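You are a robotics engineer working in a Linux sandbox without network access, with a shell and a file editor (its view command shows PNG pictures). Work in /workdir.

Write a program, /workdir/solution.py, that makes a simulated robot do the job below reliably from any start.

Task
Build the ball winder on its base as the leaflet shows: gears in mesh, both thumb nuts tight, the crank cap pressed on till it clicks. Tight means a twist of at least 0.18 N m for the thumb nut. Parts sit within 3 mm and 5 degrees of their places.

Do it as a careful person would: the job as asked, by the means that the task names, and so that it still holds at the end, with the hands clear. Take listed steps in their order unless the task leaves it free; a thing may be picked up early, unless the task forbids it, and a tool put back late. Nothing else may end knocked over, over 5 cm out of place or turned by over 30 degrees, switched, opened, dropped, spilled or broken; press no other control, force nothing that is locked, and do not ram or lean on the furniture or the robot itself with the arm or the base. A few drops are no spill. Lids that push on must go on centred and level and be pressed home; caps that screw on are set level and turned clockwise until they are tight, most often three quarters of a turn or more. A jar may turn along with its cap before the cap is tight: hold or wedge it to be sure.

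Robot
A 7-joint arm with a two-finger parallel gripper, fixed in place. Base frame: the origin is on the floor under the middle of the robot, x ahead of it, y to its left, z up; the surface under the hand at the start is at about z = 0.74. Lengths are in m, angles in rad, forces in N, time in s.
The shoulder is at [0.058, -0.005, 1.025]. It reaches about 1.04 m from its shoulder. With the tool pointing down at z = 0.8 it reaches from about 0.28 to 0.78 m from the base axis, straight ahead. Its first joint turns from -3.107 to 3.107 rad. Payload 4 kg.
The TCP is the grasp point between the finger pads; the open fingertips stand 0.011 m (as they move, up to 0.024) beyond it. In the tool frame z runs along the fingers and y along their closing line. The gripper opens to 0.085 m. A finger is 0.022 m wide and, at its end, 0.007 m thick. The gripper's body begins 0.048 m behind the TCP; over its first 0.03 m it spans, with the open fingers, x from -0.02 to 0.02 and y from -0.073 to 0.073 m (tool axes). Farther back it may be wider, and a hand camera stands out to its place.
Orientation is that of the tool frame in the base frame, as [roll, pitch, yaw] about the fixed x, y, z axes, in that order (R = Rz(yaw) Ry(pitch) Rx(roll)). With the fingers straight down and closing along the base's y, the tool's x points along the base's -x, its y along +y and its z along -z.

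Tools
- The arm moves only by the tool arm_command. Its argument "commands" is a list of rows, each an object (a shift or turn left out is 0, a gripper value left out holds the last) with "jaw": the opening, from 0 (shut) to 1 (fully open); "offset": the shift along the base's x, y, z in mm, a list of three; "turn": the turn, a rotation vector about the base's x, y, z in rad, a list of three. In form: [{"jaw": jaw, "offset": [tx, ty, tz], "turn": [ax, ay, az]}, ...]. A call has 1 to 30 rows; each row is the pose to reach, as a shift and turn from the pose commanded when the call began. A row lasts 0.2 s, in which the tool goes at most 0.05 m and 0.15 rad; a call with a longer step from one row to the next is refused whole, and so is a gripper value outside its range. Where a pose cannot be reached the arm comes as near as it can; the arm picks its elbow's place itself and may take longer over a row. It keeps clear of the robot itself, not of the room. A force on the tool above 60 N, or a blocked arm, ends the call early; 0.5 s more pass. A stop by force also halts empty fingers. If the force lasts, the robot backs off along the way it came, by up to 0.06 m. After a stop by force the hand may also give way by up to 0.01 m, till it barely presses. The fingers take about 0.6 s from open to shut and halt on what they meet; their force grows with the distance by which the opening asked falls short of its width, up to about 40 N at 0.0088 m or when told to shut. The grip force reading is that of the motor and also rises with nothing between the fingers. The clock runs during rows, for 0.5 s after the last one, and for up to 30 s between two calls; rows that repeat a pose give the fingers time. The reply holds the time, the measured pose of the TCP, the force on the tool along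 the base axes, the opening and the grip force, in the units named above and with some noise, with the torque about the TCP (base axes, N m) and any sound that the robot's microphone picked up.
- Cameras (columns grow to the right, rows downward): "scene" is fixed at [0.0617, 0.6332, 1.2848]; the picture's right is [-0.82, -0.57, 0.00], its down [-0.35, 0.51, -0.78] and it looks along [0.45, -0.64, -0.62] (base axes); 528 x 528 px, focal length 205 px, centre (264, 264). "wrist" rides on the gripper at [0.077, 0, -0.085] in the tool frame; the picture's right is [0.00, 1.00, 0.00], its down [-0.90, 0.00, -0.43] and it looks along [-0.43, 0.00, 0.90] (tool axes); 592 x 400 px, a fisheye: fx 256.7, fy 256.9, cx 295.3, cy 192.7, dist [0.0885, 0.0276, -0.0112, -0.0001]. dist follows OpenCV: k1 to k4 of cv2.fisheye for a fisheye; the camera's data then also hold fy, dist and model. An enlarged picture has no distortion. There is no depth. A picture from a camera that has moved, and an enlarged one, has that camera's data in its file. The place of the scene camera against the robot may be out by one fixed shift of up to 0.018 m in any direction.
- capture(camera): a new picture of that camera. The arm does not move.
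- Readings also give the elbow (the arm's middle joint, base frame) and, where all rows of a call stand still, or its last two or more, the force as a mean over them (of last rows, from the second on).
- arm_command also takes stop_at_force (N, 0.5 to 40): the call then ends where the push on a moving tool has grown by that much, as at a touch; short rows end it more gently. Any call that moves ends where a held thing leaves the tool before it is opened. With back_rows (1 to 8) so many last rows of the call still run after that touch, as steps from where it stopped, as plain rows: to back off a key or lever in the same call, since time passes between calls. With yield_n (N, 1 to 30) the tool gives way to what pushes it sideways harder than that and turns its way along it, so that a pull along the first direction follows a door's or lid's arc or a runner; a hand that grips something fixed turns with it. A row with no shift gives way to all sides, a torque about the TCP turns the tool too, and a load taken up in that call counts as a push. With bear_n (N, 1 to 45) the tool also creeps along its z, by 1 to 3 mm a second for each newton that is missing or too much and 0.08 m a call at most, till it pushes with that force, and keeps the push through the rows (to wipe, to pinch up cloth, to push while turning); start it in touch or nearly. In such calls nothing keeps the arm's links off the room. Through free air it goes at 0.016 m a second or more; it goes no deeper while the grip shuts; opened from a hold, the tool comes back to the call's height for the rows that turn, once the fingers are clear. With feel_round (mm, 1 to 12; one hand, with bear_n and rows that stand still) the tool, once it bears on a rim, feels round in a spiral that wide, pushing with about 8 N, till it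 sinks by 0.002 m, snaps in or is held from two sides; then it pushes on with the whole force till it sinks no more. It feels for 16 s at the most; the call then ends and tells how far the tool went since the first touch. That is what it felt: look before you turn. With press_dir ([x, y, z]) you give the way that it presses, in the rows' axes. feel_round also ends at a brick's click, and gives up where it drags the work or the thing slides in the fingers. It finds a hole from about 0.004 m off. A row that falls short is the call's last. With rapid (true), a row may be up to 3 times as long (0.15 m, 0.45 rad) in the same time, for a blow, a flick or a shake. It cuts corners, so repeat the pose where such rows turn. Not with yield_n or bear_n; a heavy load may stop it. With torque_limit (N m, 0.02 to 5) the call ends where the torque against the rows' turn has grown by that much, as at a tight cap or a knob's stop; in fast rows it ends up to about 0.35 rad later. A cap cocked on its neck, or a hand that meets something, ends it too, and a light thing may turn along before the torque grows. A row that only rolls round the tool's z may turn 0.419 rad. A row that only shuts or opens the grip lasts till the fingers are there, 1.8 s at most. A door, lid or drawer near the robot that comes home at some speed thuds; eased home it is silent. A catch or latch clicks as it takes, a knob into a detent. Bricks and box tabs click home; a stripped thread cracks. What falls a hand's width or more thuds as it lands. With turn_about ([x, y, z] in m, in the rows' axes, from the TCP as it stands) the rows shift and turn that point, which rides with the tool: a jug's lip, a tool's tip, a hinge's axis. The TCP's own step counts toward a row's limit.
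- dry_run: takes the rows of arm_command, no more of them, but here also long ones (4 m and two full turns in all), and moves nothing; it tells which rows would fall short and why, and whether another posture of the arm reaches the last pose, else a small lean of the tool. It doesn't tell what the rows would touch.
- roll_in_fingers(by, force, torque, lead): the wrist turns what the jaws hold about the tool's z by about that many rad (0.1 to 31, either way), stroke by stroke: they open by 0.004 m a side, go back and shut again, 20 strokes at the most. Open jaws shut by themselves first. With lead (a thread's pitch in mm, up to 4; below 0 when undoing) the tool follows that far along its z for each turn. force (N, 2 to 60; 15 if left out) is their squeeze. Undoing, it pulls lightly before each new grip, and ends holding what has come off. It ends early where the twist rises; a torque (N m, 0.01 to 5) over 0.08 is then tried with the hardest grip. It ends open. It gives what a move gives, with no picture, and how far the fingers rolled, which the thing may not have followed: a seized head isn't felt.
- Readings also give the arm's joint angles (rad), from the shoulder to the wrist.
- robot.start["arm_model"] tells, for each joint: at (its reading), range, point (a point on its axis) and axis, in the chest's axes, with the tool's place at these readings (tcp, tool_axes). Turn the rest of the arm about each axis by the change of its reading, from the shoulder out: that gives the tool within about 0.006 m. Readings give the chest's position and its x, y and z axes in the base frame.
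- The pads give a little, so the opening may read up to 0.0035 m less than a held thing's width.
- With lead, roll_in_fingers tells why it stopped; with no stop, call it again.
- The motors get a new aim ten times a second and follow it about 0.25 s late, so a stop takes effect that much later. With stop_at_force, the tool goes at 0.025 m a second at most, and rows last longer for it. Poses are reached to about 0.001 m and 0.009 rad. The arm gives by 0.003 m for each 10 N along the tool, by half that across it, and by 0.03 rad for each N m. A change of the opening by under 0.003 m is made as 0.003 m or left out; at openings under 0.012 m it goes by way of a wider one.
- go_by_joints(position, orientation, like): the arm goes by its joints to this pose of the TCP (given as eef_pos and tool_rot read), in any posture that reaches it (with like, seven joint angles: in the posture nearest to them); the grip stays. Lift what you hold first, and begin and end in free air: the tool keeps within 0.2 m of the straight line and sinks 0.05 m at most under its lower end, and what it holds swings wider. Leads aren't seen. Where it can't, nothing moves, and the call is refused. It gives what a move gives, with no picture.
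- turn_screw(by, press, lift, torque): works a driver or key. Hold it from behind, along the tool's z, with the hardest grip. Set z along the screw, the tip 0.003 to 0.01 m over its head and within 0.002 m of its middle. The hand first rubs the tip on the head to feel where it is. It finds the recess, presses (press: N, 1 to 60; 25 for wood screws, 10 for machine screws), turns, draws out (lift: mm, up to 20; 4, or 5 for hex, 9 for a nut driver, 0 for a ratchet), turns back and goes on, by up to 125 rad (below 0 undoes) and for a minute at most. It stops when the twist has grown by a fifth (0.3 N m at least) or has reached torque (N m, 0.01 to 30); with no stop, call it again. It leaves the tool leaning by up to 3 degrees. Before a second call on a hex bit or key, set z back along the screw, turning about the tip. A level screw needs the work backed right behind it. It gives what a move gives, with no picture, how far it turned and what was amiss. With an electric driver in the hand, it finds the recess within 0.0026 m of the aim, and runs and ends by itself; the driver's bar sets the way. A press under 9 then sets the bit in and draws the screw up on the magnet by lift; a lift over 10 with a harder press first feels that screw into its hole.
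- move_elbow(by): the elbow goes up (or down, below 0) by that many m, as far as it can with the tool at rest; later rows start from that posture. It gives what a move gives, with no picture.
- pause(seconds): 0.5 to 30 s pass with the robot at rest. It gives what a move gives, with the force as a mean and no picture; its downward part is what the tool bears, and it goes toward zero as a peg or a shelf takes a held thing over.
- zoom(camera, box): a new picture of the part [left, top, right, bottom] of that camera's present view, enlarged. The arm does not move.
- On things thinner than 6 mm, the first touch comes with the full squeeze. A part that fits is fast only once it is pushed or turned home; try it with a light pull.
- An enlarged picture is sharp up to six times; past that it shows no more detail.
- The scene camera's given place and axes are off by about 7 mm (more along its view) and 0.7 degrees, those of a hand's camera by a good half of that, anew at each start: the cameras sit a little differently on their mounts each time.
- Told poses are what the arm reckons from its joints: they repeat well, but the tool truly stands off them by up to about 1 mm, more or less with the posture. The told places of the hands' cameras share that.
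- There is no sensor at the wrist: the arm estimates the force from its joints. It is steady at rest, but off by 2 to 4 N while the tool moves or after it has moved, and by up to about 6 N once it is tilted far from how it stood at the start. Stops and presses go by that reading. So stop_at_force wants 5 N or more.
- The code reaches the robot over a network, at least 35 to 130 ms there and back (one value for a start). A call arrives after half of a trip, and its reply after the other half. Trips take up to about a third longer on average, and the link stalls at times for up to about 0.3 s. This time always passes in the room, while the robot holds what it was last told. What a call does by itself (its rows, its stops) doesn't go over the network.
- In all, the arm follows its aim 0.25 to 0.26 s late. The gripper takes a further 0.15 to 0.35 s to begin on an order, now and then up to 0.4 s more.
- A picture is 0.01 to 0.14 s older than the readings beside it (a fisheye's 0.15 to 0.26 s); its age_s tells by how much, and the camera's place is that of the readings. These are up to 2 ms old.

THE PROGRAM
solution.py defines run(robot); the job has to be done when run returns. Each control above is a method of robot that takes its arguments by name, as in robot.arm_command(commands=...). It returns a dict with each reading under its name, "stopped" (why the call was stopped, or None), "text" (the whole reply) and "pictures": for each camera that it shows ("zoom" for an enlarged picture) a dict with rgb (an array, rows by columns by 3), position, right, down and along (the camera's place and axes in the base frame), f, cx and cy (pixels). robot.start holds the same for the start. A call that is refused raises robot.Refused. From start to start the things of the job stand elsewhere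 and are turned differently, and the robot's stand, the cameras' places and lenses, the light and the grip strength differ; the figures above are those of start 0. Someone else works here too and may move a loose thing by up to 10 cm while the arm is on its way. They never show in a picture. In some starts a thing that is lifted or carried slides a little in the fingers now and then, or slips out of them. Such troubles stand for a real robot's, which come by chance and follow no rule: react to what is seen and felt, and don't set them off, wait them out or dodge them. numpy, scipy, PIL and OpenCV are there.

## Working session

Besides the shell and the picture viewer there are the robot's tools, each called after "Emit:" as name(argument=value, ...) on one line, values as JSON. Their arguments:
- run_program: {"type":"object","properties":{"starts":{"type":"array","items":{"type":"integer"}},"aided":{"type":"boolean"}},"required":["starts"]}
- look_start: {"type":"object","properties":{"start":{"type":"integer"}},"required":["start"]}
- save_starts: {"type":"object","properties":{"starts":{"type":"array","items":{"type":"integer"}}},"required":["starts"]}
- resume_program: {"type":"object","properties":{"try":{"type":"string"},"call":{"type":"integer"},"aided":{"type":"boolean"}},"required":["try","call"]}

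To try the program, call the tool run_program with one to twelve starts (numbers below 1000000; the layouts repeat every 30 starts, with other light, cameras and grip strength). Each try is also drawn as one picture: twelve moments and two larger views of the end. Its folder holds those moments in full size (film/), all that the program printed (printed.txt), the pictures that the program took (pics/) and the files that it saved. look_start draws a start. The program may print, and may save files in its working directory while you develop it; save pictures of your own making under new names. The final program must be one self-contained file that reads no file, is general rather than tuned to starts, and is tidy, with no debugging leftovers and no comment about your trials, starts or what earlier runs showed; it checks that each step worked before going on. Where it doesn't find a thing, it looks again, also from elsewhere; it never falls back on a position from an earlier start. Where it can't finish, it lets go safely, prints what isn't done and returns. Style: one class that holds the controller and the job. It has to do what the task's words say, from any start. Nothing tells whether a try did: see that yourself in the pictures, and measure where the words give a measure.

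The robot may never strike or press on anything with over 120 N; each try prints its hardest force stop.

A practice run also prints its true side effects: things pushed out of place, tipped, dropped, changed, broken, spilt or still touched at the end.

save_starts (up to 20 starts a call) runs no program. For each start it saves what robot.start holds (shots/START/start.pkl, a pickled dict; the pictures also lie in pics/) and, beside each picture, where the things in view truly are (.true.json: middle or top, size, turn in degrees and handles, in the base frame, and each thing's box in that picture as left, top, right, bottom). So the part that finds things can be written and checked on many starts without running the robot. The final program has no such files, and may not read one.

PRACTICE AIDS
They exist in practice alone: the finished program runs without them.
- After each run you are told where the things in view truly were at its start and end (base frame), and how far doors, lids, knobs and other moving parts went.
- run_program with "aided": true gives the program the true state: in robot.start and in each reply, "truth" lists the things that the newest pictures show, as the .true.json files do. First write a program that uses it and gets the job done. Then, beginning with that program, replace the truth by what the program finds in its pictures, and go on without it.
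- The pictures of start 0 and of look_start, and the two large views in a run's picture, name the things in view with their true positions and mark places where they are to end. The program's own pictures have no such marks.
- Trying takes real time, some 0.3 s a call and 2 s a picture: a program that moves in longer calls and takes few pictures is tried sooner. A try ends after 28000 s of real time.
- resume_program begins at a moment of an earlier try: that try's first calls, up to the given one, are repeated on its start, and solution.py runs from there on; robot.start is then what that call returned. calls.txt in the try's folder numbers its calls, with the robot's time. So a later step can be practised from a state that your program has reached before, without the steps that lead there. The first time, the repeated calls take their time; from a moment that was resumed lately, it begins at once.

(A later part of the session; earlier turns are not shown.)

```bash
cd /workdir && ls && wc -l src/* && cat src/a_geometry.py
```

```text
dev.py
lib0.py
m_base.py
m_base2.py
m_col.py
m_fing.py
m_parts.py
m_parts2.py
mk.sh
mkres.py
montage.py
pics
runs
shots
solution.py
src
start0
t1.py
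t2.py
t_find.py
t_lay.py
t_mount.py
t_sur.py
vis.py
  397 src/a_geometry.py
  341 src/b_vision.py
  487 src/c_job.py
   59 src/z_dev.py
 1284 total
"""Builds the ball winder on its base, in the order of the leaflet.

Lengths are in mm, angles in rad, poses are 4 x 4 matrices. A part's own frame has its origin in
the middle of its foot, with z up its bore. The winder's frame lies on top of its base, with x to
the right and y to the back as in the leaflet's view from above.
"""
from itertools import product
from types import SimpleNamespace as Record

import cv2
import numpy as np
from scipy.spatial import ConvexHull
from scipy.spatial.transform import Rotation

PI = np.pi
DEG = PI / 180
UP = np.array([0.0, 0.0, 1.0])
inv = np.linalg.inv
norm = np.linalg.norm


# ---------------------------------------------------------------- poses

def pose(p=(0, 0, 0), turn=(0, 0, 0)):
    """The pose at p, turned by a rotation vector."""
    T = np.eye(4)
    T[:3, :3] = Rotation.from_rotvec(turn).as_matrix()
    T[:3, 3] = p
    return T


def upright(p, yaw=0.0):
    return pose(p, (0, 0, yaw))


def apply(T, points):
    return np.asarray(points, float) @ T[:3, :3].T + T[:3, 3]


def nudged(T, shift=(0, 0, 0), turn=(0, 0, 0)):
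    """T shifted, and turned about its own origin, along the world's axes."""
    moved = pose(turn=turn) @ T
    moved[:3, 3] = T[:3, 3] + shift
    return moved


def turned(T, angles):
    """T turned about the vertical through its origin, by each of the angles."""
    return [nudged(T, turn=(0, 0, angle)) for angle in angles]


def turn_between(A, B):
    return Rotation.from_matrix(B[:3, :3] @ A[:3, :3].T).as_rotvec()


def yaw_of(T):
    return np.arctan2(T[1, 0] - T[0, 1], T[0, 0] + T[1, 1])


def lean_of(T):
    return np.arccos(np.clip(T[2, 2], -1, 1))


def wrap(angle, period=2 * PI):
    return (angle + period / 2) % period - period / 2


# ---------------------------------------------------------------- solids

def drum(z0, z1, r0, r1=None, x=0, y=0):
    return ("drum", x, y, z0, z1, r0, r0 if r1 is None else r1)


def box(z0, z1, half_x, half_y, x=0, y=0):
    return ("box", x, y, z0, z1, half_x, half_y)


def bar(z0, z1, half_x, half_y):
    """A long box in six pieces, so that its outline can bend in the fisheye."""
    return [box(z0, z1, half_x / 6 + 0.3, half_y, x=half_x * k / 6) for k in range(-5, 6, 2)]


def gap_to(solids, points):
    """Distance of each point from the nearest solid; below zero inside."""
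    gap = np.full(points.shape[:-1], np.inf)
    for form, x, y, z0, z1, a, b in solids:
        dx, dy, z = points[..., 0] - x, points[..., 1] - y, points[..., 2]
        if form == "drum":
            side = np.hypot(dx, dy) - a - (b - a) * np.clip((z - z0) / (z1 - z0), 0, 1)
        else:
            side = np.maximum(abs(dx) - a, abs(dy) - b)
        gap = np.minimum(gap, np.maximum(side, np.maximum(z0 - z, z - z1)))
    return gap


def lowest_point(solids, T):
    """The height of the lowest point of the solids at the pose T."""
    up = T[2, :3]
    return T[2, 3] + min(up[0] * x + up[1] * y + min(up[2] * z0, up[2] * z1)
                         - (max(a, b) * np.hypot(*up[:2]) if form == "drum" else abs(up[0]) * a + abs(up[1]) * b)
                         for form, x, y, z0, z1, a, b in solids)


def skin(solids, step=5.0):
    """Points spread over the surfaces of the solids."""
    points = []
    for form, x, y, z0, z1, a, b in solids:
        if form == "drum":
            rim = np.linspace(0, 2 * PI, max(10, int(2 * PI * max(a, b) / step)), endpoint=False)
            rim, half = np.column_stack([np.cos(rim), np.sin(rim)]), max(a, b)
        else:
            t = np.linspace(-1, 1, int(2 * max(a, b) / step) + 2)
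            rim = np.vstack([np.column_stack(c) for s in (-1, 1) for c in ((t, 0 * t + s), (0 * t + s, t))])
            half = min(a, b)
        levels = [(1, t) for t in np.linspace(0, 1, int((z1 - z0) / step) + 2)]
        levels += [(s, 1) for s in np.arange(0, 1, min(1, 1.5 * step / half))]
        for scale, t in levels:
            size = a + (b - a) * t if form == "drum" else np.array([a, b])
            points.append(np.column_stack([rim * size * scale + (x, y), np.full(len(rim), z0 + (z1 - z0) * t)]))
    return np.vstack(points)


def hidden(solids, points, eye, margin):
    """Which points the solids, grown by margin, hide from the eye."""
    steps = np.concatenate([np.arange(0.7, 12, 0.7), np.arange(12, 140, 2.0)])
    way = (eye - points) / norm(eye - points, axis=1, keepdims=True)
    return (gap_to(solids, points[:, None] + way[:, None] * steps[:, None]) < margin).any(axis=1)


# ---------------------------------------------------------------- edges: rows of place and direction

def ring(r, z, x=0, y=0):
    a = np.linspace(0, 2 * PI, int(np.clip(5 * r, 28, 90)), endpoint=False)
    return np.column_stack([x + r * np.cos(a), y + r * np.sin(a), z + 0 * a, -np.sin(a), np.cos(a), 0 * a])


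def line(a, b, count=None, trim=0.08):
    a, b = np.array(a, float), np.array(b, float)
    length = norm(b - a)
    t = np.linspace(trim, 1 - trim, count or int(np.clip(length / 1.5, 3, 50)))[:, None]
    return np.hstack([a + t * (b - a), np.tile((b - a) / length, (len(t), 1))])


def square(half_x, half_y):
    return np.array([[half_x, half_y], [-half_x, half_y], [-half_x, -half_y], [half_x, -half_y]])


def polygon(corners, z):
    return np.vstack([line((*a, z), (*b, z)) for a, b in zip(corners, np.roll(corners, -1, axis=0))])


def flanks(eye, z0, z1, r0, r1=None, x=0, y=0):
    """The two lines at which a drum's side is seen to end."""
    r1 = r0 if r1 is None else r1
    dx, dy = eye[0] - x, eye[1] - y
    spread = np.arccos(np.clip((r0 + (r1 - r0) * (eye[2] - z0) / (z1 - z0)) / (np.hypot(dx, dy) + 1e-6), -1, 1))
    count = int(np.clip((z1 - z0) / 2, 4, 16))
    return np.vstack([line((x + r0 * np.cos(a), y + r0 * np.sin(a), z0),
                           (x + r1 * np.cos(a), y + r1 * np.sin(a), z1), count)
                      for a in np.arctan2(dy, dx) + np.array([-spread, spread])])


def rounded_block(eye, corners, z0, z1, radius):
    """The outline of a block with rounded edges; its corners run anticlockwise."""
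    edges = []
    for a, b in zip(corners, np.roll(corners, -1, axis=0)):
        out = np.array([b[1] - a[1], a[0] - b[0]]) / norm(b - a)
        across = (eye[:2] - a) @ out + radius
        z = z1 - radius if across < radius else z0 + radius
        rise = eye[2] - z
        angle = np.arctan2(rise, across) - np.arccos(radius / np.hypot(across, rise))
        shift, z = out * radius * (np.cos(angle) - 1), z + radius * np.sin(angle)
        edges.append(line((*(a + shift), z), (*(b + shift), z), trim=min(0.3, 4 / norm(b - a))))
    return np.vstack(edges)


def teeth(count, root, tip):
    tooth = [line((root, s * 2.3, 8), (tip, s * 0.95, 8), 2, 0.3) for s in (-1, 1)]
    tooth.append(line((tip, -1, 8), (tip, 1, 8), 1, 0.5))
    tooth = np.vstack(tooth)
    turns = [upright((0, 0, 0), 2 * PI * k / count) for k in range(count)]
    return np.vstack([np.hstack([apply(T, tooth[:, :3]), apply(T, tooth[:, 3:])]) for T in turns])


def hoop(eye, z, radius, wire):
    a = np.linspace(0, 2 * PI, 28, endpoint=False)
    middle = np.column_stack([radius * np.cos(a), 0 * a, z + radius * np.sin(a)])
    along = np.column_stack([-np.sin(a), 0 * a, np.cos(a)])
    out = np.cross(along, eye - middle)
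    out /= norm(out, axis=1, keepdims=True)
    return np.vstack([np.hstack([middle + s * wire * out, along]) for s in (-1, 1)])


# ---------------------------------------------------------------- the kit

BASE_HEIGHT = 16.0
REST_HEIGHT = 12.0
PINS = {"large": (45.1, 0, 54), "middle": (-17.7, 0, 29), "small": (-55.5, 0, 54),
        "right": (115, 0, 43), "left": (-115, 0, 43), "corner": (-118, 47, 18)}
AXLES = ("large", "middle", "small")
CRANK_ARM = np.array([[-13.5, -13.5], [13.5, -13.5], [53, -7.3], [53, 7.3], [13.5, 13.5], [-13.5, 13.5]])
DRIVE_EDGES = np.vstack([ring(4.2, 41), polygon(square(6.8, 6.8), 41), polygon(square(8, 8), 39.5),
                         ring(11.4, 28), ring(12, 27.4)]
                        + [line((*c, 28), (*c, 39.5)) for c in square(8, 8)])
DRIVE_SOLIDS = [drum(0, 27.6, 12), box(20, 39.8, 8, 8), box(30, 41, 6.8, 6.8)]


def base_edges(eye):
    edges = [rounded_block(eye, square(135, 62), -BASE_HEIGHT, 0, 2)]
    for name, (x, y, top) in PINS.items():
        edges += [ring(2.95 if name in ("left", "right") else 2.8, top, x, y), flanks(eye, 4, top - 3, 4, x=x, y=y)]
        if name in AXLES:
            edges.append(ring(8, 2, x, y))
    return edges


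def plate_edges(eye):
    holes = (("left", 4.3), ("right", 4.3), ("middle", 4.2), ("large", 12.5), ("small", 12.5))
    return [polygon(square(128, 20), 5)] + [ring(r, 5, PINS[name][0]) for name, r in holes]


def shape(colour, solids, edges, period=None, painted=None, root=None):
    """period: the turn after which it looks the same; painted: how many solids have the colour; root: of a gear's teeth."""
    hulls = [skin([s], 12.0) for s in solids]
    opaque = solids if root is None else [drum(0, 7.9, root)] + solids[1:]
    return Record(colour=colour, solids=solids, opaque=opaque, edges=edges, period=period, skin=skin(solids, 4.0), hulls=hulls,
                  painted=hulls[:painted], middle=skin(solids[:painted]).mean(axis=0), height=max(s[4] for s in solids))


def leaflet_shape():
    """The leaflet on its stand, from the middle of its lower edge: a wedge with a foot behind."""
    def slope(x, t):
        return np.array([210 * x, 146 * t, 3 + 262 * t])

    cells = [np.array([slope(x + dx, t + dt) for dx in (0, 0.25) for dt in (0, 0.25)])
             for x in np.arange(-1, 1, 0.25) for t in np.arange(0, 1, 0.25)]
    sheet = np.array([slope(x, t) for x in np.linspace(-1, 1, 54) for t in np.linspace(0, 1, 40)])
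    foot = (1, 1.32, 0.02)
    edges = [line(slope(-1, 0), slope(1, 0))] + [line(slope(x, 0), slope(x, 0.8), 25) for x in (-1, 1)]
    return Record(solids=[], opaque=[], edges=lambda eye: edges, skin=np.vstack([sheet, sheet[abs(sheet[:, 0]) > 200] * foot]),
                  hulls=[np.vstack([cell, cell * foot]) for cell in cells])


SHAPES = {
    "base": shape("white", bar(-BASE_HEIGHT, 0, 134.3, 61.5) + [drum(0, top - 2, 4, x=x, y=y) for x, y, top in PINS.values()]
                  + [box(-BASE_HEIGHT, -10, 8, 11, x=x) for x in (-142, 142)], base_edges, 2 * PI, painted=6),
    "leaflet": leaflet_shape(),
    "rest": shape("brown", [box(0, REST_HEIGHT, 6, 26, x=x) for x in (-88, 88)] + bar(0, REST_HEIGHT, 88, 8), None),
    "plate": shape("grey", bar(0, 5, 127.7, 20), plate_edges, 2 * PI),
    "large": shape("red", [drum(0, 7.9, 40)] + DRIVE_SOLIDS,
                   lambda eye: [teeth(32, 37, 42.1), DRIVE_EDGES, flanks(eye, 9, 26, 12)], PI / 2, root=37),
    "cone": shape("white", [drum(0, 4, 34), drum(3, 84, 17.3, 12.9), drum(83, 88, 15, 14)],
                  lambda eye: [ring(34, 0), ring(34, 4), ring(15, 84), ring(14, 88), flanks(eye, 5, 78, 17.2, 13.2)]),
    "middle": shape("yellow", [drum(0, 7.9, 22.5), drum(0, 20.6, 9)],
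                    lambda eye: [teeth(18, 19.6, 24.7), ring(4.2, 21), ring(8.4, 21), ring(9, 20.4), flanks(eye, 9, 20, 9)],
                    2 * PI / 18, root=19.6),
    "small": shape("blue", [drum(0, 7.9, 15)] + DRIVE_SOLIDS,
                   lambda eye: [teeth(12, 12.1, 17.2), DRIVE_EDGES, flanks(eye, 9, 26, 12)], PI / 2, root=12.1),
    "crank": shape("red", [box(0, 11.5, 13, 13), box(0, 11.5, 11, 11, x=22), box(0, 11.5, 11, 8, x=41),
                           drum(11, 43, 7, 9, x=44.5), drum(42.5, 48, 9, 4.5, x=44.5)],
                   lambda eye: [polygon(square(8.25, 8.25), 12), rounded_block(eye, CRANK_ARM, 0, 12, 1.5)], 2 * PI,
                   painted=3),
    "nut": shape("yellow", [drum(4, 14.5, 12.6), drum(0, 5, 8)],
                 lambda eye: [ring(4.3, 14.5), ring(12.5, 14.4), ring(12.7, 4), flanks(eye, 4, 14, 12.8)]),
    "guide": shape("green", [drum(0, 30, 10), drum(29.5, 35, 10, 5), drum(34, 84, 1.3), box(83, 100, 8, 1)],
                   lambda eye: [ring(10, 0), ring(10, 16.5), ring(10, 30), ring(5, 35), flanks(eye, 1, 29, 10),
                                flanks(eye, 38, 80, 1.5), hoop(eye, 91, 7.5, 1.3)], PI, painted=2),
    "spacer": shape("black", [drum(0, 23.6, 9)],
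                    lambda eye: [ring(4.4, 24), ring(8.4, 24), ring(9, 23.4), ring(9, 0.5), flanks(eye, 1, 23, 9)]),
    "cap": shape("black", [drum(0, 10, 10), drum(9, 12.6, 9.4), drum(12, 14.5, 8.5, 3)],
                 lambda eye: [ring(10, 0), ring(10, 10), ring(9.4, 12.6), flanks(eye, 1, 10, 10)]),
}

# The leaflet's steps: the part, its pin, and the height of its foot over the base.
STEPS = [("large", "large", 2), ("middle", "middle", 2), ("small", "small", 2), ("spacer", "right", 0), ("spacer", "left", 0),
         ("plate", None, 24), ("nut", "right", 29), ("nut", "left", 29), ("crank", "large", 29), ("cap", "large", 43),
         ("cone", "small", 29), ("guide", "corner", 0)]
TEETH = {"large": 32, "middle": 18, "small": 12}

# Where each part is gripped: its width there, and the height of the fingertips over its foot.
GRIPS = {"large": (24, 10.5), "middle": (18, 10.5), "small": (24, 10.5), "spacer": (18, 5), "plate": (40, -6),
         "nut": (25.6, 3), "crank": (27, 2.5), "cap": (20, 2), "cone": (30, 50), "guide": (20, 8)}

# How the hand may stand to a part to mount it, or to fetch it: tilt and cant in degrees, and how far aside.
STRAIGHT = [(0, 0, aside) for aside in (0, -4.5, 4.5)]
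MOUNTING = {"plate": list(product((0, 8, 16, 24, 32), (0, -3, 3, -6, 6), [0])), "guide": [(28, 0, 0), (36, 0, 0)],
            "nut": STRAIGHT[:1], "cap": STRAIGHT[:1]}
FETCHING = [(0, 0, aside) for aside in (0, -7, 7)] + [(tilt, 0, 0) for tilt in range(7, 56, 7)]
CLEAR_HEIGHT = 118.0

# The turns, in degrees, that a close look tries from what the outline suggested.
TURNS_TO_TRY = {"large": np.arange(0, 11.25, 0.75), "middle": np.arange(0, 20, 1.25), "small": np.arange(0, 30, 2),
                "plate": np.add.outer((0, 180), np.arange(-4, 4.1, 0.5)).ravel(), "crank": np.arange(-14, 14.1),
                "guide": np.arange(0, 180, 5)}


def alike(kind):
    """The kinds that can't be told apart from afar."""
    return ("spacer", "cap") if kind in ("spacer", "cap") else (kind,)


def overlap(a, b):
    """Whether two things would take up the same room."""
    points = apply(inv(b.pose) @ a.pose, SHAPES[a.kind].skin[::3])
    near = a.kind in alike(b.kind) and norm((a.pose - b.pose)[:2, 3]) < 17
    return near or gap_to(SHAPES[b.kind].solids, points).min() < -2


# ---------------------------------------------------------------- the hand, in the tool's frame

FULL_OPENING = 85.0
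PALM = [box(-80, -58, 30, 45)]
TOLD_MOUNT = pose((76.9, 0, -83.5), (0, -np.arcsin(0.4301), 0)) @ upright((0, 0, 0), PI / 2)


def fingertip(opening):
    """How far the fingertips stand beyond the TCP."""
    return np.sqrt(57.5 ** 2 - (opening / 2 - 5.7) ** 2) - 33


def finger_solids(opening):
    tip, half = fingertip(opening), opening / 2
    return [solid for s in (-1, 1) for solid in (
        box(tip - 37.5, tip, 11, 3.5, y=s * (half + 3.5)),
        box(tip - 37.5, tip - 8, 8, 3.5, y=s * (half + 9)),
        box(tip - 58, tip - 36, 19.5, 9, y=s * (half + 10)),
        box(tip - 58, tip - 36, 14, 17, y=s * (half + 18)),
        box(-66, tip - 56, 19.5, half / 4 + 24, y=s * (0.75 * half + 25)))]


def hand_solids(opening):
    body = [box(-100, -60, 30, 70), drum(-330, -72, 46), box(-130, -84, 15, 22, x=-48)]
    cameras = [box(-135, -74, 38, 20, x=68), box(-180, -140, 40, 50, x=42)]
    return finger_solids(opening) + body + cameras


# ---------------------------------------------------------------- the arm

TABLE = 740.0
SHOULDER = np.array([60.0, 0.0, 1025.0])
WRIST_TO_TCP = 309.5
REACH = 727.0
ROLL_LIMIT = 150 * DEG
DOWN = pose(turn=(PI, 0, 0))


def tool_pose(p, heading, tilt=0.0, cant=0.0):
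    """Fingers down, the camera toward heading; tilt swings the fingers toward the camera's side, cant across."""
    return upright(p, heading) @ pose(turn=(0, -tilt, 0)) @ pose(turn=(cant, 0, 0)) @ DOWN


def grip_pose(kind, heading, tilt=0.0, cant=0.0, aside=0.0):
    """The tool's pose in a part's frame, aside along the pads; a tilted pad meets the part with its lower corner."""
    width, height = GRIPS[kind]
    aside += min(tilt / 0.5, 1) * (0 if kind == "plate" else 8)
    T = tool_pose((0, 0, height + (11 - aside) * np.sin(tilt)), heading, tilt, cant)
    return T @ pose((aside, 0, -fingertip(width)))


def to_polar(T):
    """A tool pose as the arm sees it: radius, bearing, height, roll from the bearing, tilt and cant."""
    x, y = T[:2, 3] - SHOULDER[:2]
    heading, pitch, cant = Rotation.from_matrix((T @ DOWN)[:3, :3]).as_euler("ZYX")
    return np.array([np.hypot(x, y), np.arctan2(y, x), T[2, 3], wrap(heading - np.arctan2(y, x)), -pitch, cant])


def from_polar(radius, bearing, height, roll, tilt=0.0, cant=0.0):
    p = (SHOULDER[0] + radius * np.cos(bearing), SHOULDER[1] + radius * np.sin(bearing), height)
    return tool_pose(p, bearing + roll, tilt, cant)


def within_reach(T):
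    """T, drawn in level toward the shoulder as far as the arm needs."""
    wrist = apply(T, (0, 0, -WRIST_TO_TCP)) - SHOULDER
    share = np.sqrt(max(REACH ** 2 - wrist[2] ** 2, 0)) / norm(wrist[:2])
    return nudged(T, wrist * (1, 1, 0) * min(share - 1, 0))


def reachable(T, rise=40):
    """Whether the arm can take the pose and rise straight from it."""
    raised, wrist = nudged(T, rise * UP), apply(T, (0, 0, -WRIST_TO_TCP)) - SHOULDER
    return abs(to_polar(T)[3]) < ROLL_LIMIT and norm(wrist) > 275 and norm(within_reach(raised) - raised) < 0.01


def between(A, B, step):
    """Poses from A to B, at most step and a row's turn apart."""
    shift, turn = B[:3, 3] - A[:3, 3], turn_between(A, B)
    count = int(max(norm(shift) / step, norm(turn) / 0.145)) + 1
    return [nudged(A, shift * k / count, turn * k / count) for k in range(1, count + 1)]


def swing(a, b):
    """Poses along an even change of the polar figures."""
    d = b - a
    length = norm([d[0], d[1] * max(a[0], b[0]), d[2]])
    count = int(max(length / 36, (abs(d[1] + d[3]) + abs(d[4]) + abs(d[5])) / 0.14)) + 1
    return [within_reach(from_polar(*(a + d * k / count))) for k in range(1, count + 1)]
```

```bash
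cd /workdir && cat src/b_vision.py
```

```text
# ---------------------------------------------------------------- pictures

def make_view(picture, mount, opening):
    """A picture of the hand's camera, with the pose of the tool and of the camera on its true mount."""
    told = pose(1000 * np.asarray(picture["position"]))
    told[:3, :3] = Rotation.from_matrix(np.column_stack([picture[k] for k in ("right", "down", "along")])).as_matrix()
    tool = told @ inv(TOLD_MOUNT)
    rgb = picture["rgb"].astype(np.float32)
    return Record(rgb=rgb, tone=cv2.GaussianBlur(np.log(rgb + 25), (0, 0), 0.9), tool=tool, camera=tool @ mount,
                  opening=opening, lens=lens_of(picture), size=rgb.shape[1::-1], edge_maps=None)


def lens_of(picture):
    return Record(focal=np.array([picture["f"], picture.get("fy", picture["f"])]),
                  centre=np.array([picture["cx"], picture["cy"]]), bend=picture.get("dist"))


def bent(lens, angle):
    return angle * np.polyval([*lens.bend[::-1], 1], angle * angle)


def to_pixels(lens, q):
    """Pixels of points given in the camera's frame."""
    if lens.bend is None:
        return q[..., :2] / np.maximum(q[..., 2:], 1e-3) * lens.focal + lens.centre
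    r = np.hypot(q[..., 0], q[..., 1]) + 1e-9
    angle = np.minimum(np.arctan2(r, q[..., 2]), 1.45)
    return q[..., :2] * (bent(lens, angle) / r)[..., None] * lens.focal + lens.centre


def project(view, points):
    return to_pixels(view.lens, apply(inv(view.camera), points))


def on_level(view, pixel, z):
    """The point at height z that a pixel shows, or None above the horizon."""
    d = (np.asarray(pixel) - view.lens.centre) / view.lens.focal
    ray = np.array([*d, 1.0])
    if view.lens.bend is not None:
        angles = np.linspace(0, 1.45, 300)
        angle = np.interp(norm(d), bent(view.lens, angles), angles)
        ray = np.array([*(d / (norm(d) + 1e-9) * np.sin(angle)), np.cos(angle)])
    ray, eye = view.camera[:3, :3] @ ray, view.camera[:3, 3]
    return eye + ray * (z - eye[2]) / ray[2] if ray[2] < -0.25 * norm(ray) else None


def in_frame(view, pixels, margin=4):
    return ((pixels > margin) & (pixels < np.array(view.size) - margin)).all(axis=-1)


def grown(mask, by):
    return cv2.dilate(mask.astype(np.uint8), cv2.getStructuringElement(cv2.MORPH_ELLIPSE, (2 * by + 1,) * 2)) > 0


def stencil(view, hulls, T):
    """The pixels that convex pieces at the pose T cover."""
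    mask = np.zeros(view.size[::-1], np.uint8)
    for hull in hulls:
        pixels = np.clip(project(view, apply(T, hull)), -2000, 2000)
        cv2.fillConvexPoly(mask, cv2.convexHull(np.round(8 * pixels).astype(np.int32)), 1, shift=3)
    return mask > 0


def cover_of(view, solids, T):
    return stencil(view, [skin([s], 15.0) for s in solids], T)


# ---------------------------------------------------------------- finding things by colour and outline

def sort_colours(view):
    """Masks of the kit's colours, judged against the table nearby; 'open' is what can be judged."""
    log = np.log(cv2.GaussianBlur(view.rgb, (0, 0), 0.6) + 8)
    red, blue, light = log[..., 0] - log[..., 1], log[..., 2] - log[..., 1], log[..., 1]
    free = ~grown(cover_of(view, finger_solids(view.opening) + PALM, view.tool), 6)
    if view.lens.bend is not None:
        v, u = np.indices(light.shape)
        free &= np.hypot(u - view.lens.centre[0], v - view.lens.centre[1]) < 315
    greenness = -(red + blue)
    lit = free & (light > 3.8)
    greenish = lit & (greenness > 0.75 * np.percentile(greenness[lit], 90)) & (red < 0)
    if not greenish.any():
        greenish = lit
    table = lit & (np.hypot(red - np.median(red[greenish]), blue - np.median(blue[greenish])) < 0.08)

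    def against_table(x):
        sums = cv2.resize(np.dstack([x * table, table]).astype(np.float32), None, fx=1 / 8, fy=1 / 8, interpolation=cv2.INTER_AREA)
        sums = cv2.GaussianBlur(sums, (0, 0), 4) + 0.002 * sums.mean(axis=(0, 1)) + 1e-9
        return x - cv2.resize(sums[..., 0] / sums[..., 1], view.size)

    red, blue, light = against_table(red), against_table(blue), against_table(light)
    table = free & (np.hypot(red, blue) < 0.09)
    solid = cv2.morphologyEx(table.astype(np.uint8), cv2.MORPH_OPEN, np.ones((7, 7), np.uint8))
    count, labels, stats, _ = cv2.connectedComponentsWithStats(solid)
    areas = stats[1:, cv2.CC_STAT_AREA]
    top = np.zeros_like(solid)
    if count > 1:
        wide = np.isin(labels, 1 + np.flatnonzero(areas > 0.05 * areas.max()))
        cv2.fillConvexPoly(top, cv2.convexHull(cv2.findNonZero(wide.astype(np.uint8))), 1)
    plain = (red > 0.05) & (red < 0.3)
    return {"open": free & (top > 0), "table": table,
            "white": plain & (red > 0.09) & (blue > -0.06) & (blue < 0.17) & (light > -0.12),
            "grey": (red > 0.03) & (red < 0.24) & (blue > 0.15) & (blue < 0.4) & (light > -0.85),
            "black": (red < 0.3) & (blue < 0.32) & ((red > 0.07) & (blue > 0.05) & (light < -0.2)
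                                                   | (red > -0.05) & (blue > 0.03) & (light < -0.6)),
            "red": (red > 0.3) & (blue > -0.3 - 0.1 * red) & ((red > 0.5) | (light > -0.1)),
            "yellow": (red > 0.14) & (red < 0.7) & (blue < -0.24),
            "blue": (red < -0.08) & (blue > 0.28),
            "green": (red < -0.2) & (blue < 0.02)}


def match_outline(view, colours, kind, T, reach):
    """Slides a part's outline over its colour, up to reach pixels. Gives a score up to 1 and the pose."""
    form = SHAPES[kind]
    inner = stencil(view, form.painted, T)
    if inner.sum() < 12:
        return -1.0, T
    band = int(np.clip(np.sqrt(inner.sum()) / 8, 2, 6))
    x, y, w, h = cv2.boundingRect(inner.astype(np.uint8))
    pad = band + 1 + reach

    def cut(mask, margin):
        return np.pad(mask, pad)[y + pad - margin:y + h + pad + margin, x + pad - margin:x + w + pad + margin]

    inner = cut(inner, band + 1)
    outer = grown(inner, band + 1) & ~grown(inner, 1)

    def share(mask, area):
        window = cut(mask & colours["open"], pad).astype(np.float32)
        return cv2.matchTemplate(window, area.astype(np.float32), cv2.TM_CCORR) / area.sum()

    colour = colours[form.colour]
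    seen_in, seen_out = share(colours["open"], inner), share(colours["open"], outer)
    score = share(colour, inner) / (seen_in + 0.02) - share(colour, outer) / (seen_out + 0.02)
    score *= np.minimum(1, 0.45 + 0.7 * seen_in) * np.minimum(1, 0.4 + 1.2 * share(colours["table"], outer) / (seen_out + 0.02))
    row, column = np.unravel_index(score.argmax(), score.shape)
    middle = apply(T, form.middle)
    found = on_level(view, project(view, middle) + (column - reach, row - reach), middle[2])
    return (-1.0, T) if found is None else (float(score.max()), nudged(T, found - middle))


def find_outlines(view, colours, kind, stances, turns):
    """All places where a part may be, in any of the stances (poses at the origin) and turns: (score, pose)."""
    form = SHAPES[kind]
    mask = (colours[form.colour] & colours["open"]).astype(np.uint8)
    mask = cv2.morphologyEx(mask, cv2.MORPH_OPEN, np.ones((3, 3), np.uint8))
    _, _, stats, centres = cv2.connectedComponentsWithStats(cv2.morphologyEx(mask, cv2.MORPH_CLOSE, np.ones((3, 3), np.uint8)))
    step, found = 2 * PI / turns, []
    for (_, _, w, h, area), centre in zip(stats[1:], centres[1:]):
        options = []
        for stance in stances:
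            middle = on_level(view, centre, apply(stance, form.middle)[2])
            if middle is None or area < 10:
                continue
            poses = [nudged(stance, turn=(0, 0, k * step)) for k in range(turns)]
            poses = [nudged(T, middle - apply(T, form.middle)) for T in poses]
            expected = stencil(view, form.painted, poses[0]).sum()
            if 0.25 * expected < area < 4 * expected:
                reach = 3 + max(w, h) // 3
                options += [match_outline(view, colours, kind, T, reach) for T in poses]
        if options:
            score, T = max(options, key=lambda o: o[0])
            for fine in (step / 2, step / 4, step / 8) if turns > 1 else (0,):
                middle = apply(T, form.middle)
                poses = [nudged(T, turn=(0, 0, a)) for a in {-fine, 0, fine}]
                score, T = max((match_outline(view, colours, kind, nudged(P, middle - apply(P, form.middle)), 4)
                                for P in poses), key=lambda o: o[0])
            found.append((score, T))
    return sorted(found, key=lambda o: -o[0])


def find_parts(view, known, kinds):
    """The loose parts that a view shows outside the known things, and the pixels that show bare table."""
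    colours = sort_colours(view)
    for thing in known:
        colours["open"] &= ~grown(stencil(view, SHAPES[thing.kind].hulls, thing.pose), 2)
    bare, found = colours["open"] & colours["table"], []
    for group in (["plate"], ["cone"], ["large", "crank"], ["middle", "nut"], ["small"], ["guide"], ["spacer", "cap"]):
        options = []
        for kind in set(group) & set(kinds):
            stance = pose((0, 0, TABLE + (REST_HEIGHT if kind == "plate" else 0)))
            turns = 36 if kind == "plate" else 16 if kind == "crank" else 1
            options += [(score, kind, T) for score, T in find_outlines(view, colours, kind, [stance], turns)]
        taken = np.zeros_like(bare)
        for score, kind, T in sorted(options, key=lambda o: -o[0]):
            cover = stencil(view, SHAPES[kind].hulls, T)
            if score > 0.35 and (cover & taken).sum() < 0.4 * cover.sum():
                found.append(Record(kind=kind, pose=T, score=score, sure=False))
                taken |= grown(cover | (kind == "plate") & stencil(view, SHAPES["rest"].hulls, T @ pose((0, 0, -REST_HEIGHT))), 2)
        colours["open"] &= ~taken
    return found, bare


# ---------------------------------------------------------------- fitting a part's edges

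def visible_edges(view, kind, T, blockers):
    """A part's edges that the view shows, in the part's frame. blockers: (solids, pose, margin)."""
    form, eye = SHAPES[kind], view.camera[:3, 3]
    edges = np.vstack(form.edges(apply(inv(T), eye)))
    edges = edges[in_frame(view, project(view, apply(T, edges[:, :3])))]
    for solids, B, margin in [(form.opaque, T, -0.25)] + blockers:
        edges = edges[~hidden(solids, apply(inv(B) @ T, edges[:, :3]), apply(inv(B), eye), margin)]
    return edges


def pixels_and_normals(view, T, edges):
    pixels = project(view, apply(T, edges[:, :3]))
    along = project(view, apply(T, edges[:, :3] + 0.1 * edges[:, 3:])) - pixels
    return pixels, along[:, ::-1] * (1, -1) / (norm(along, axis=1, keepdims=True) + 1e-9)


def contrast_across(view, pixels, normals, reach):
    """The contrast along each normal, every half pixel out to reach."""
    offsets = np.arange(-reach - 1, reach + 1.25, 0.5)
    profile = 0
    for side in (-1.5, 0, 1.5):
        places = (pixels + side * normals[:, ::-1] * (1, -1))[:, None] + normals[:, None] * offsets[:, None]
        profile = profile + cv2.remap(view.tone, places.astype(np.float32), None, cv2.INTER_LINEAR,
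                                      borderMode=cv2.BORDER_REPLICATE)
    return offsets[2:-2], norm(profile[:, 4:] - profile[:, :-4], axis=2) / 6


def pair_edges(view, T, edges, reach):
    """For each edge point the picture's edge nearby: its pixel, its normal and a weight (0 for none)."""
    pixels, normals = pixels_and_normals(view, T, edges)
    offsets, contrast = contrast_across(view, pixels, normals, reach)
    before, here, after = contrast[:, :-2], contrast[:, 1:-1], contrast[:, 2:]
    merit = ((here >= before) & (here > after) & (here > 0.012)) * np.sqrt(here) * np.exp(-(offsets[1:-1] / reach) ** 2)
    best = (np.arange(len(edges)), merit.argmax(axis=1))
    a, b, c = before[best], here[best], after[best]
    shift = offsets[1:-1][best[1]] + 0.25 * np.clip((a - c) / np.minimum(a - 2 * b + c, -1e-9), -1, 1)
    return pixels + normals * shift[:, None], normals, (merit[best] > 0) * np.minimum(b / 0.05, 1)


def solve(misfit, x, sigma, weights, scale):
    """One robust Gauss-Newton step on x, which a prior of width sigma draws to zero."""
    at_x = misfit(x)
    slopes = np.column_stack([(misfit(x + 0.01 * s) - at_x) / 0.01 for s in np.diag(sigma)])
    step = np.zeros(len(x))
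    for k in range(8):
        w = 0.25 * weights / (1 + ((at_x + slopes @ step) / (scale * (3 if k < 2 else 1))) ** 2) ** 2
        step = -np.linalg.solve(slopes.T @ (slopes * w[:, None]) + np.eye(len(x)), slopes.T @ (w * at_x) + x / sigma)
    return x + step * sigma


def edge_maps(view):
    """For each of twelve directions, how much the picture looks like an edge across it."""
    if view.edge_maps is None:
        du, dv = (cv2.Sobel(view.tone, cv2.CV_32F, *order, scale=0.125) for order in ((1, 0), (0, 1)))
        uu, uv, vv = (du * du).sum(axis=2), (du * dv).sum(axis=2), (dv * dv).sum(axis=2)
        maps = []
        for c, s in ((np.float32(np.cos(a)), np.float32(np.sin(a))) for a in np.arange(12) * PI / 12):
            contrast = np.sqrt(np.maximum(c * c * uu + 2 * c * s * uv + s * s * vv, 0))
            merit = contrast / (contrast + 0.03)
            maps.append(merit - 0.5 * cv2.blur(merit, (11, 11)))
        view.edge_maps = np.array(maps)
    return view.edge_maps


def search_edges(view, kind, poses, shifts, blockers):
    """The pose, out of poses and shifts of them, whose edges meet most contrast. Gives (score, pose)."""
    best = (-1.0, poses[0])
    for T in poses:
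        edges = visible_edges(view, kind, T, blockers)
        if len(edges) < 20:
            continue
        points = apply(T, edges[:, :3])
        pixels, normals = pixels_and_normals(view, T, edges)
        slopes = np.array([project(view, points + axis) - pixels for axis in np.eye(3)])
        u, v = (np.clip(pixels[:, k] + 0.5 + shifts @ slopes[..., k], 0, view.size[k] - 1).astype(int) for k in (0, 1))
        directions = np.round(np.arctan2(normals[:, 1], normals[:, 0]) * 12 / PI).astype(int) % 12
        scores = edge_maps(view)[directions, v, u].mean(axis=1)
        if scores.max() > best[0]:
            best = (float(scores.max()), nudged(T, shifts[scores.argmax()]))
    return best


def locate(view, kind, poses, shifts, sigma, blockers, axes=np.eye(3)):
    """Searches and then fits a part's edges. Gives (share of edges met, pose)."""
    _, T = search_edges(view, kind, poses, shifts, blockers)
    sigma = np.multiply(sigma, [1, 1, 1, 1, 1, SHAPES[kind].period is not None])
    share, T = fit_edges(view, kind, T, sigma, blockers, axes)
    if kind in ("large", "small"):
        by_teeth = [T @ upright((0, 0, 0), 2 * PI * k / TEETH[kind]) for k in range(TEETH[kind] // 4)]
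        share, T = fit_edges(view, kind, search_edges(view, kind, by_teeth, np.zeros((1, 3)), blockers)[1], sigma, blockers, axes)
    return share, T


def grid(step, *spans):
    """Shifts on a grid; each span is a vector out to which it goes both ways."""
    lines = [np.linspace(-1, 1, 2 * int(np.ceil(norm(s) / step)) + 1) for s in spans]
    return np.stack(np.meshgrid(*lines), axis=-1).reshape(-1, len(spans)) @ np.array(spans, float)


def fit_edges(view, kind, T, sigma, blockers, axes=np.eye(3)):
    """Refines a pose; sigma bounds its shift and turn along axes. Gives (share of edges met, pose)."""
    sigma, x = np.maximum(sigma, 1e-5), np.zeros(6)

    def placed(x):
        return nudged(T, axes @ x[:3], axes @ x[3:])

    for reach in (4, 3, 2, 2):
        edges = visible_edges(view, kind, placed(x), blockers)
        if len(edges) < 20:
            return 0.0, T
        targets, normals, weights = pair_edges(view, placed(x), edges, reach)

        def misfit(x):
            return ((project(view, apply(placed(x), edges[:, :3])) - targets) * normals).sum(axis=1)

        x = solve(misfit, x, sigma, weights, 0.35 * reach)
    return float(np.mean((abs(misfit(x)) < 1) & (weights > 0))), placed(x)


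def fit_mount(views, bases):
    """The camera's true mount and the base's pose, from views with the base's pose as each shows it."""
    middle = np.array([*np.mean([T[:2, 3] for T in bases], axis=0), TABLE + BASE_HEIGHT])
    heading = np.angle(sum(np.exp(1j * yaw_of(T)) for T in bases))
    x, sigma = np.zeros(10), np.array([5, 5, 5, 0.01, 0.01, 0.01, 10, 10, 0.5, 0.05])

    def unpack(x):
        return nudged(TOLD_MOUNT, x[:3], x[3:6]), upright(middle + x[6:9], heading + x[9])

    for number, reach in enumerate((2, 2, 6, 4, 3, 2, 2)):
        pairs = []
        for view, base in zip(views, bases):
            if number > 1:
                view.camera, base = view.tool @ unpack(x)[0], unpack(x)[1]
            edges = visible_edges(view, "base", base, [(finger_solids(view.opening), view.tool, 5)])
            pairs.append((view, edges, *pair_edges(view, base, edges, reach)))

        def misfit(x):
            mount, base = unpack(x)
            return np.concatenate([
                ((to_pixels(view.lens, apply(inv(view.tool @ mount) @ base, edges[:, :3])) - targets) * normals).sum(axis=1)
                for view, edges, targets, normals, _ in pairs])

        weights = np.concatenate([pair[-1] for pair in pairs])
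        x = solve(misfit, x, sigma, weights, 20 if number == 0 else 0.35 * reach)
    return (float(np.mean((abs(misfit(x)) < 1) & (weights > 0))), *unpack(x))
```

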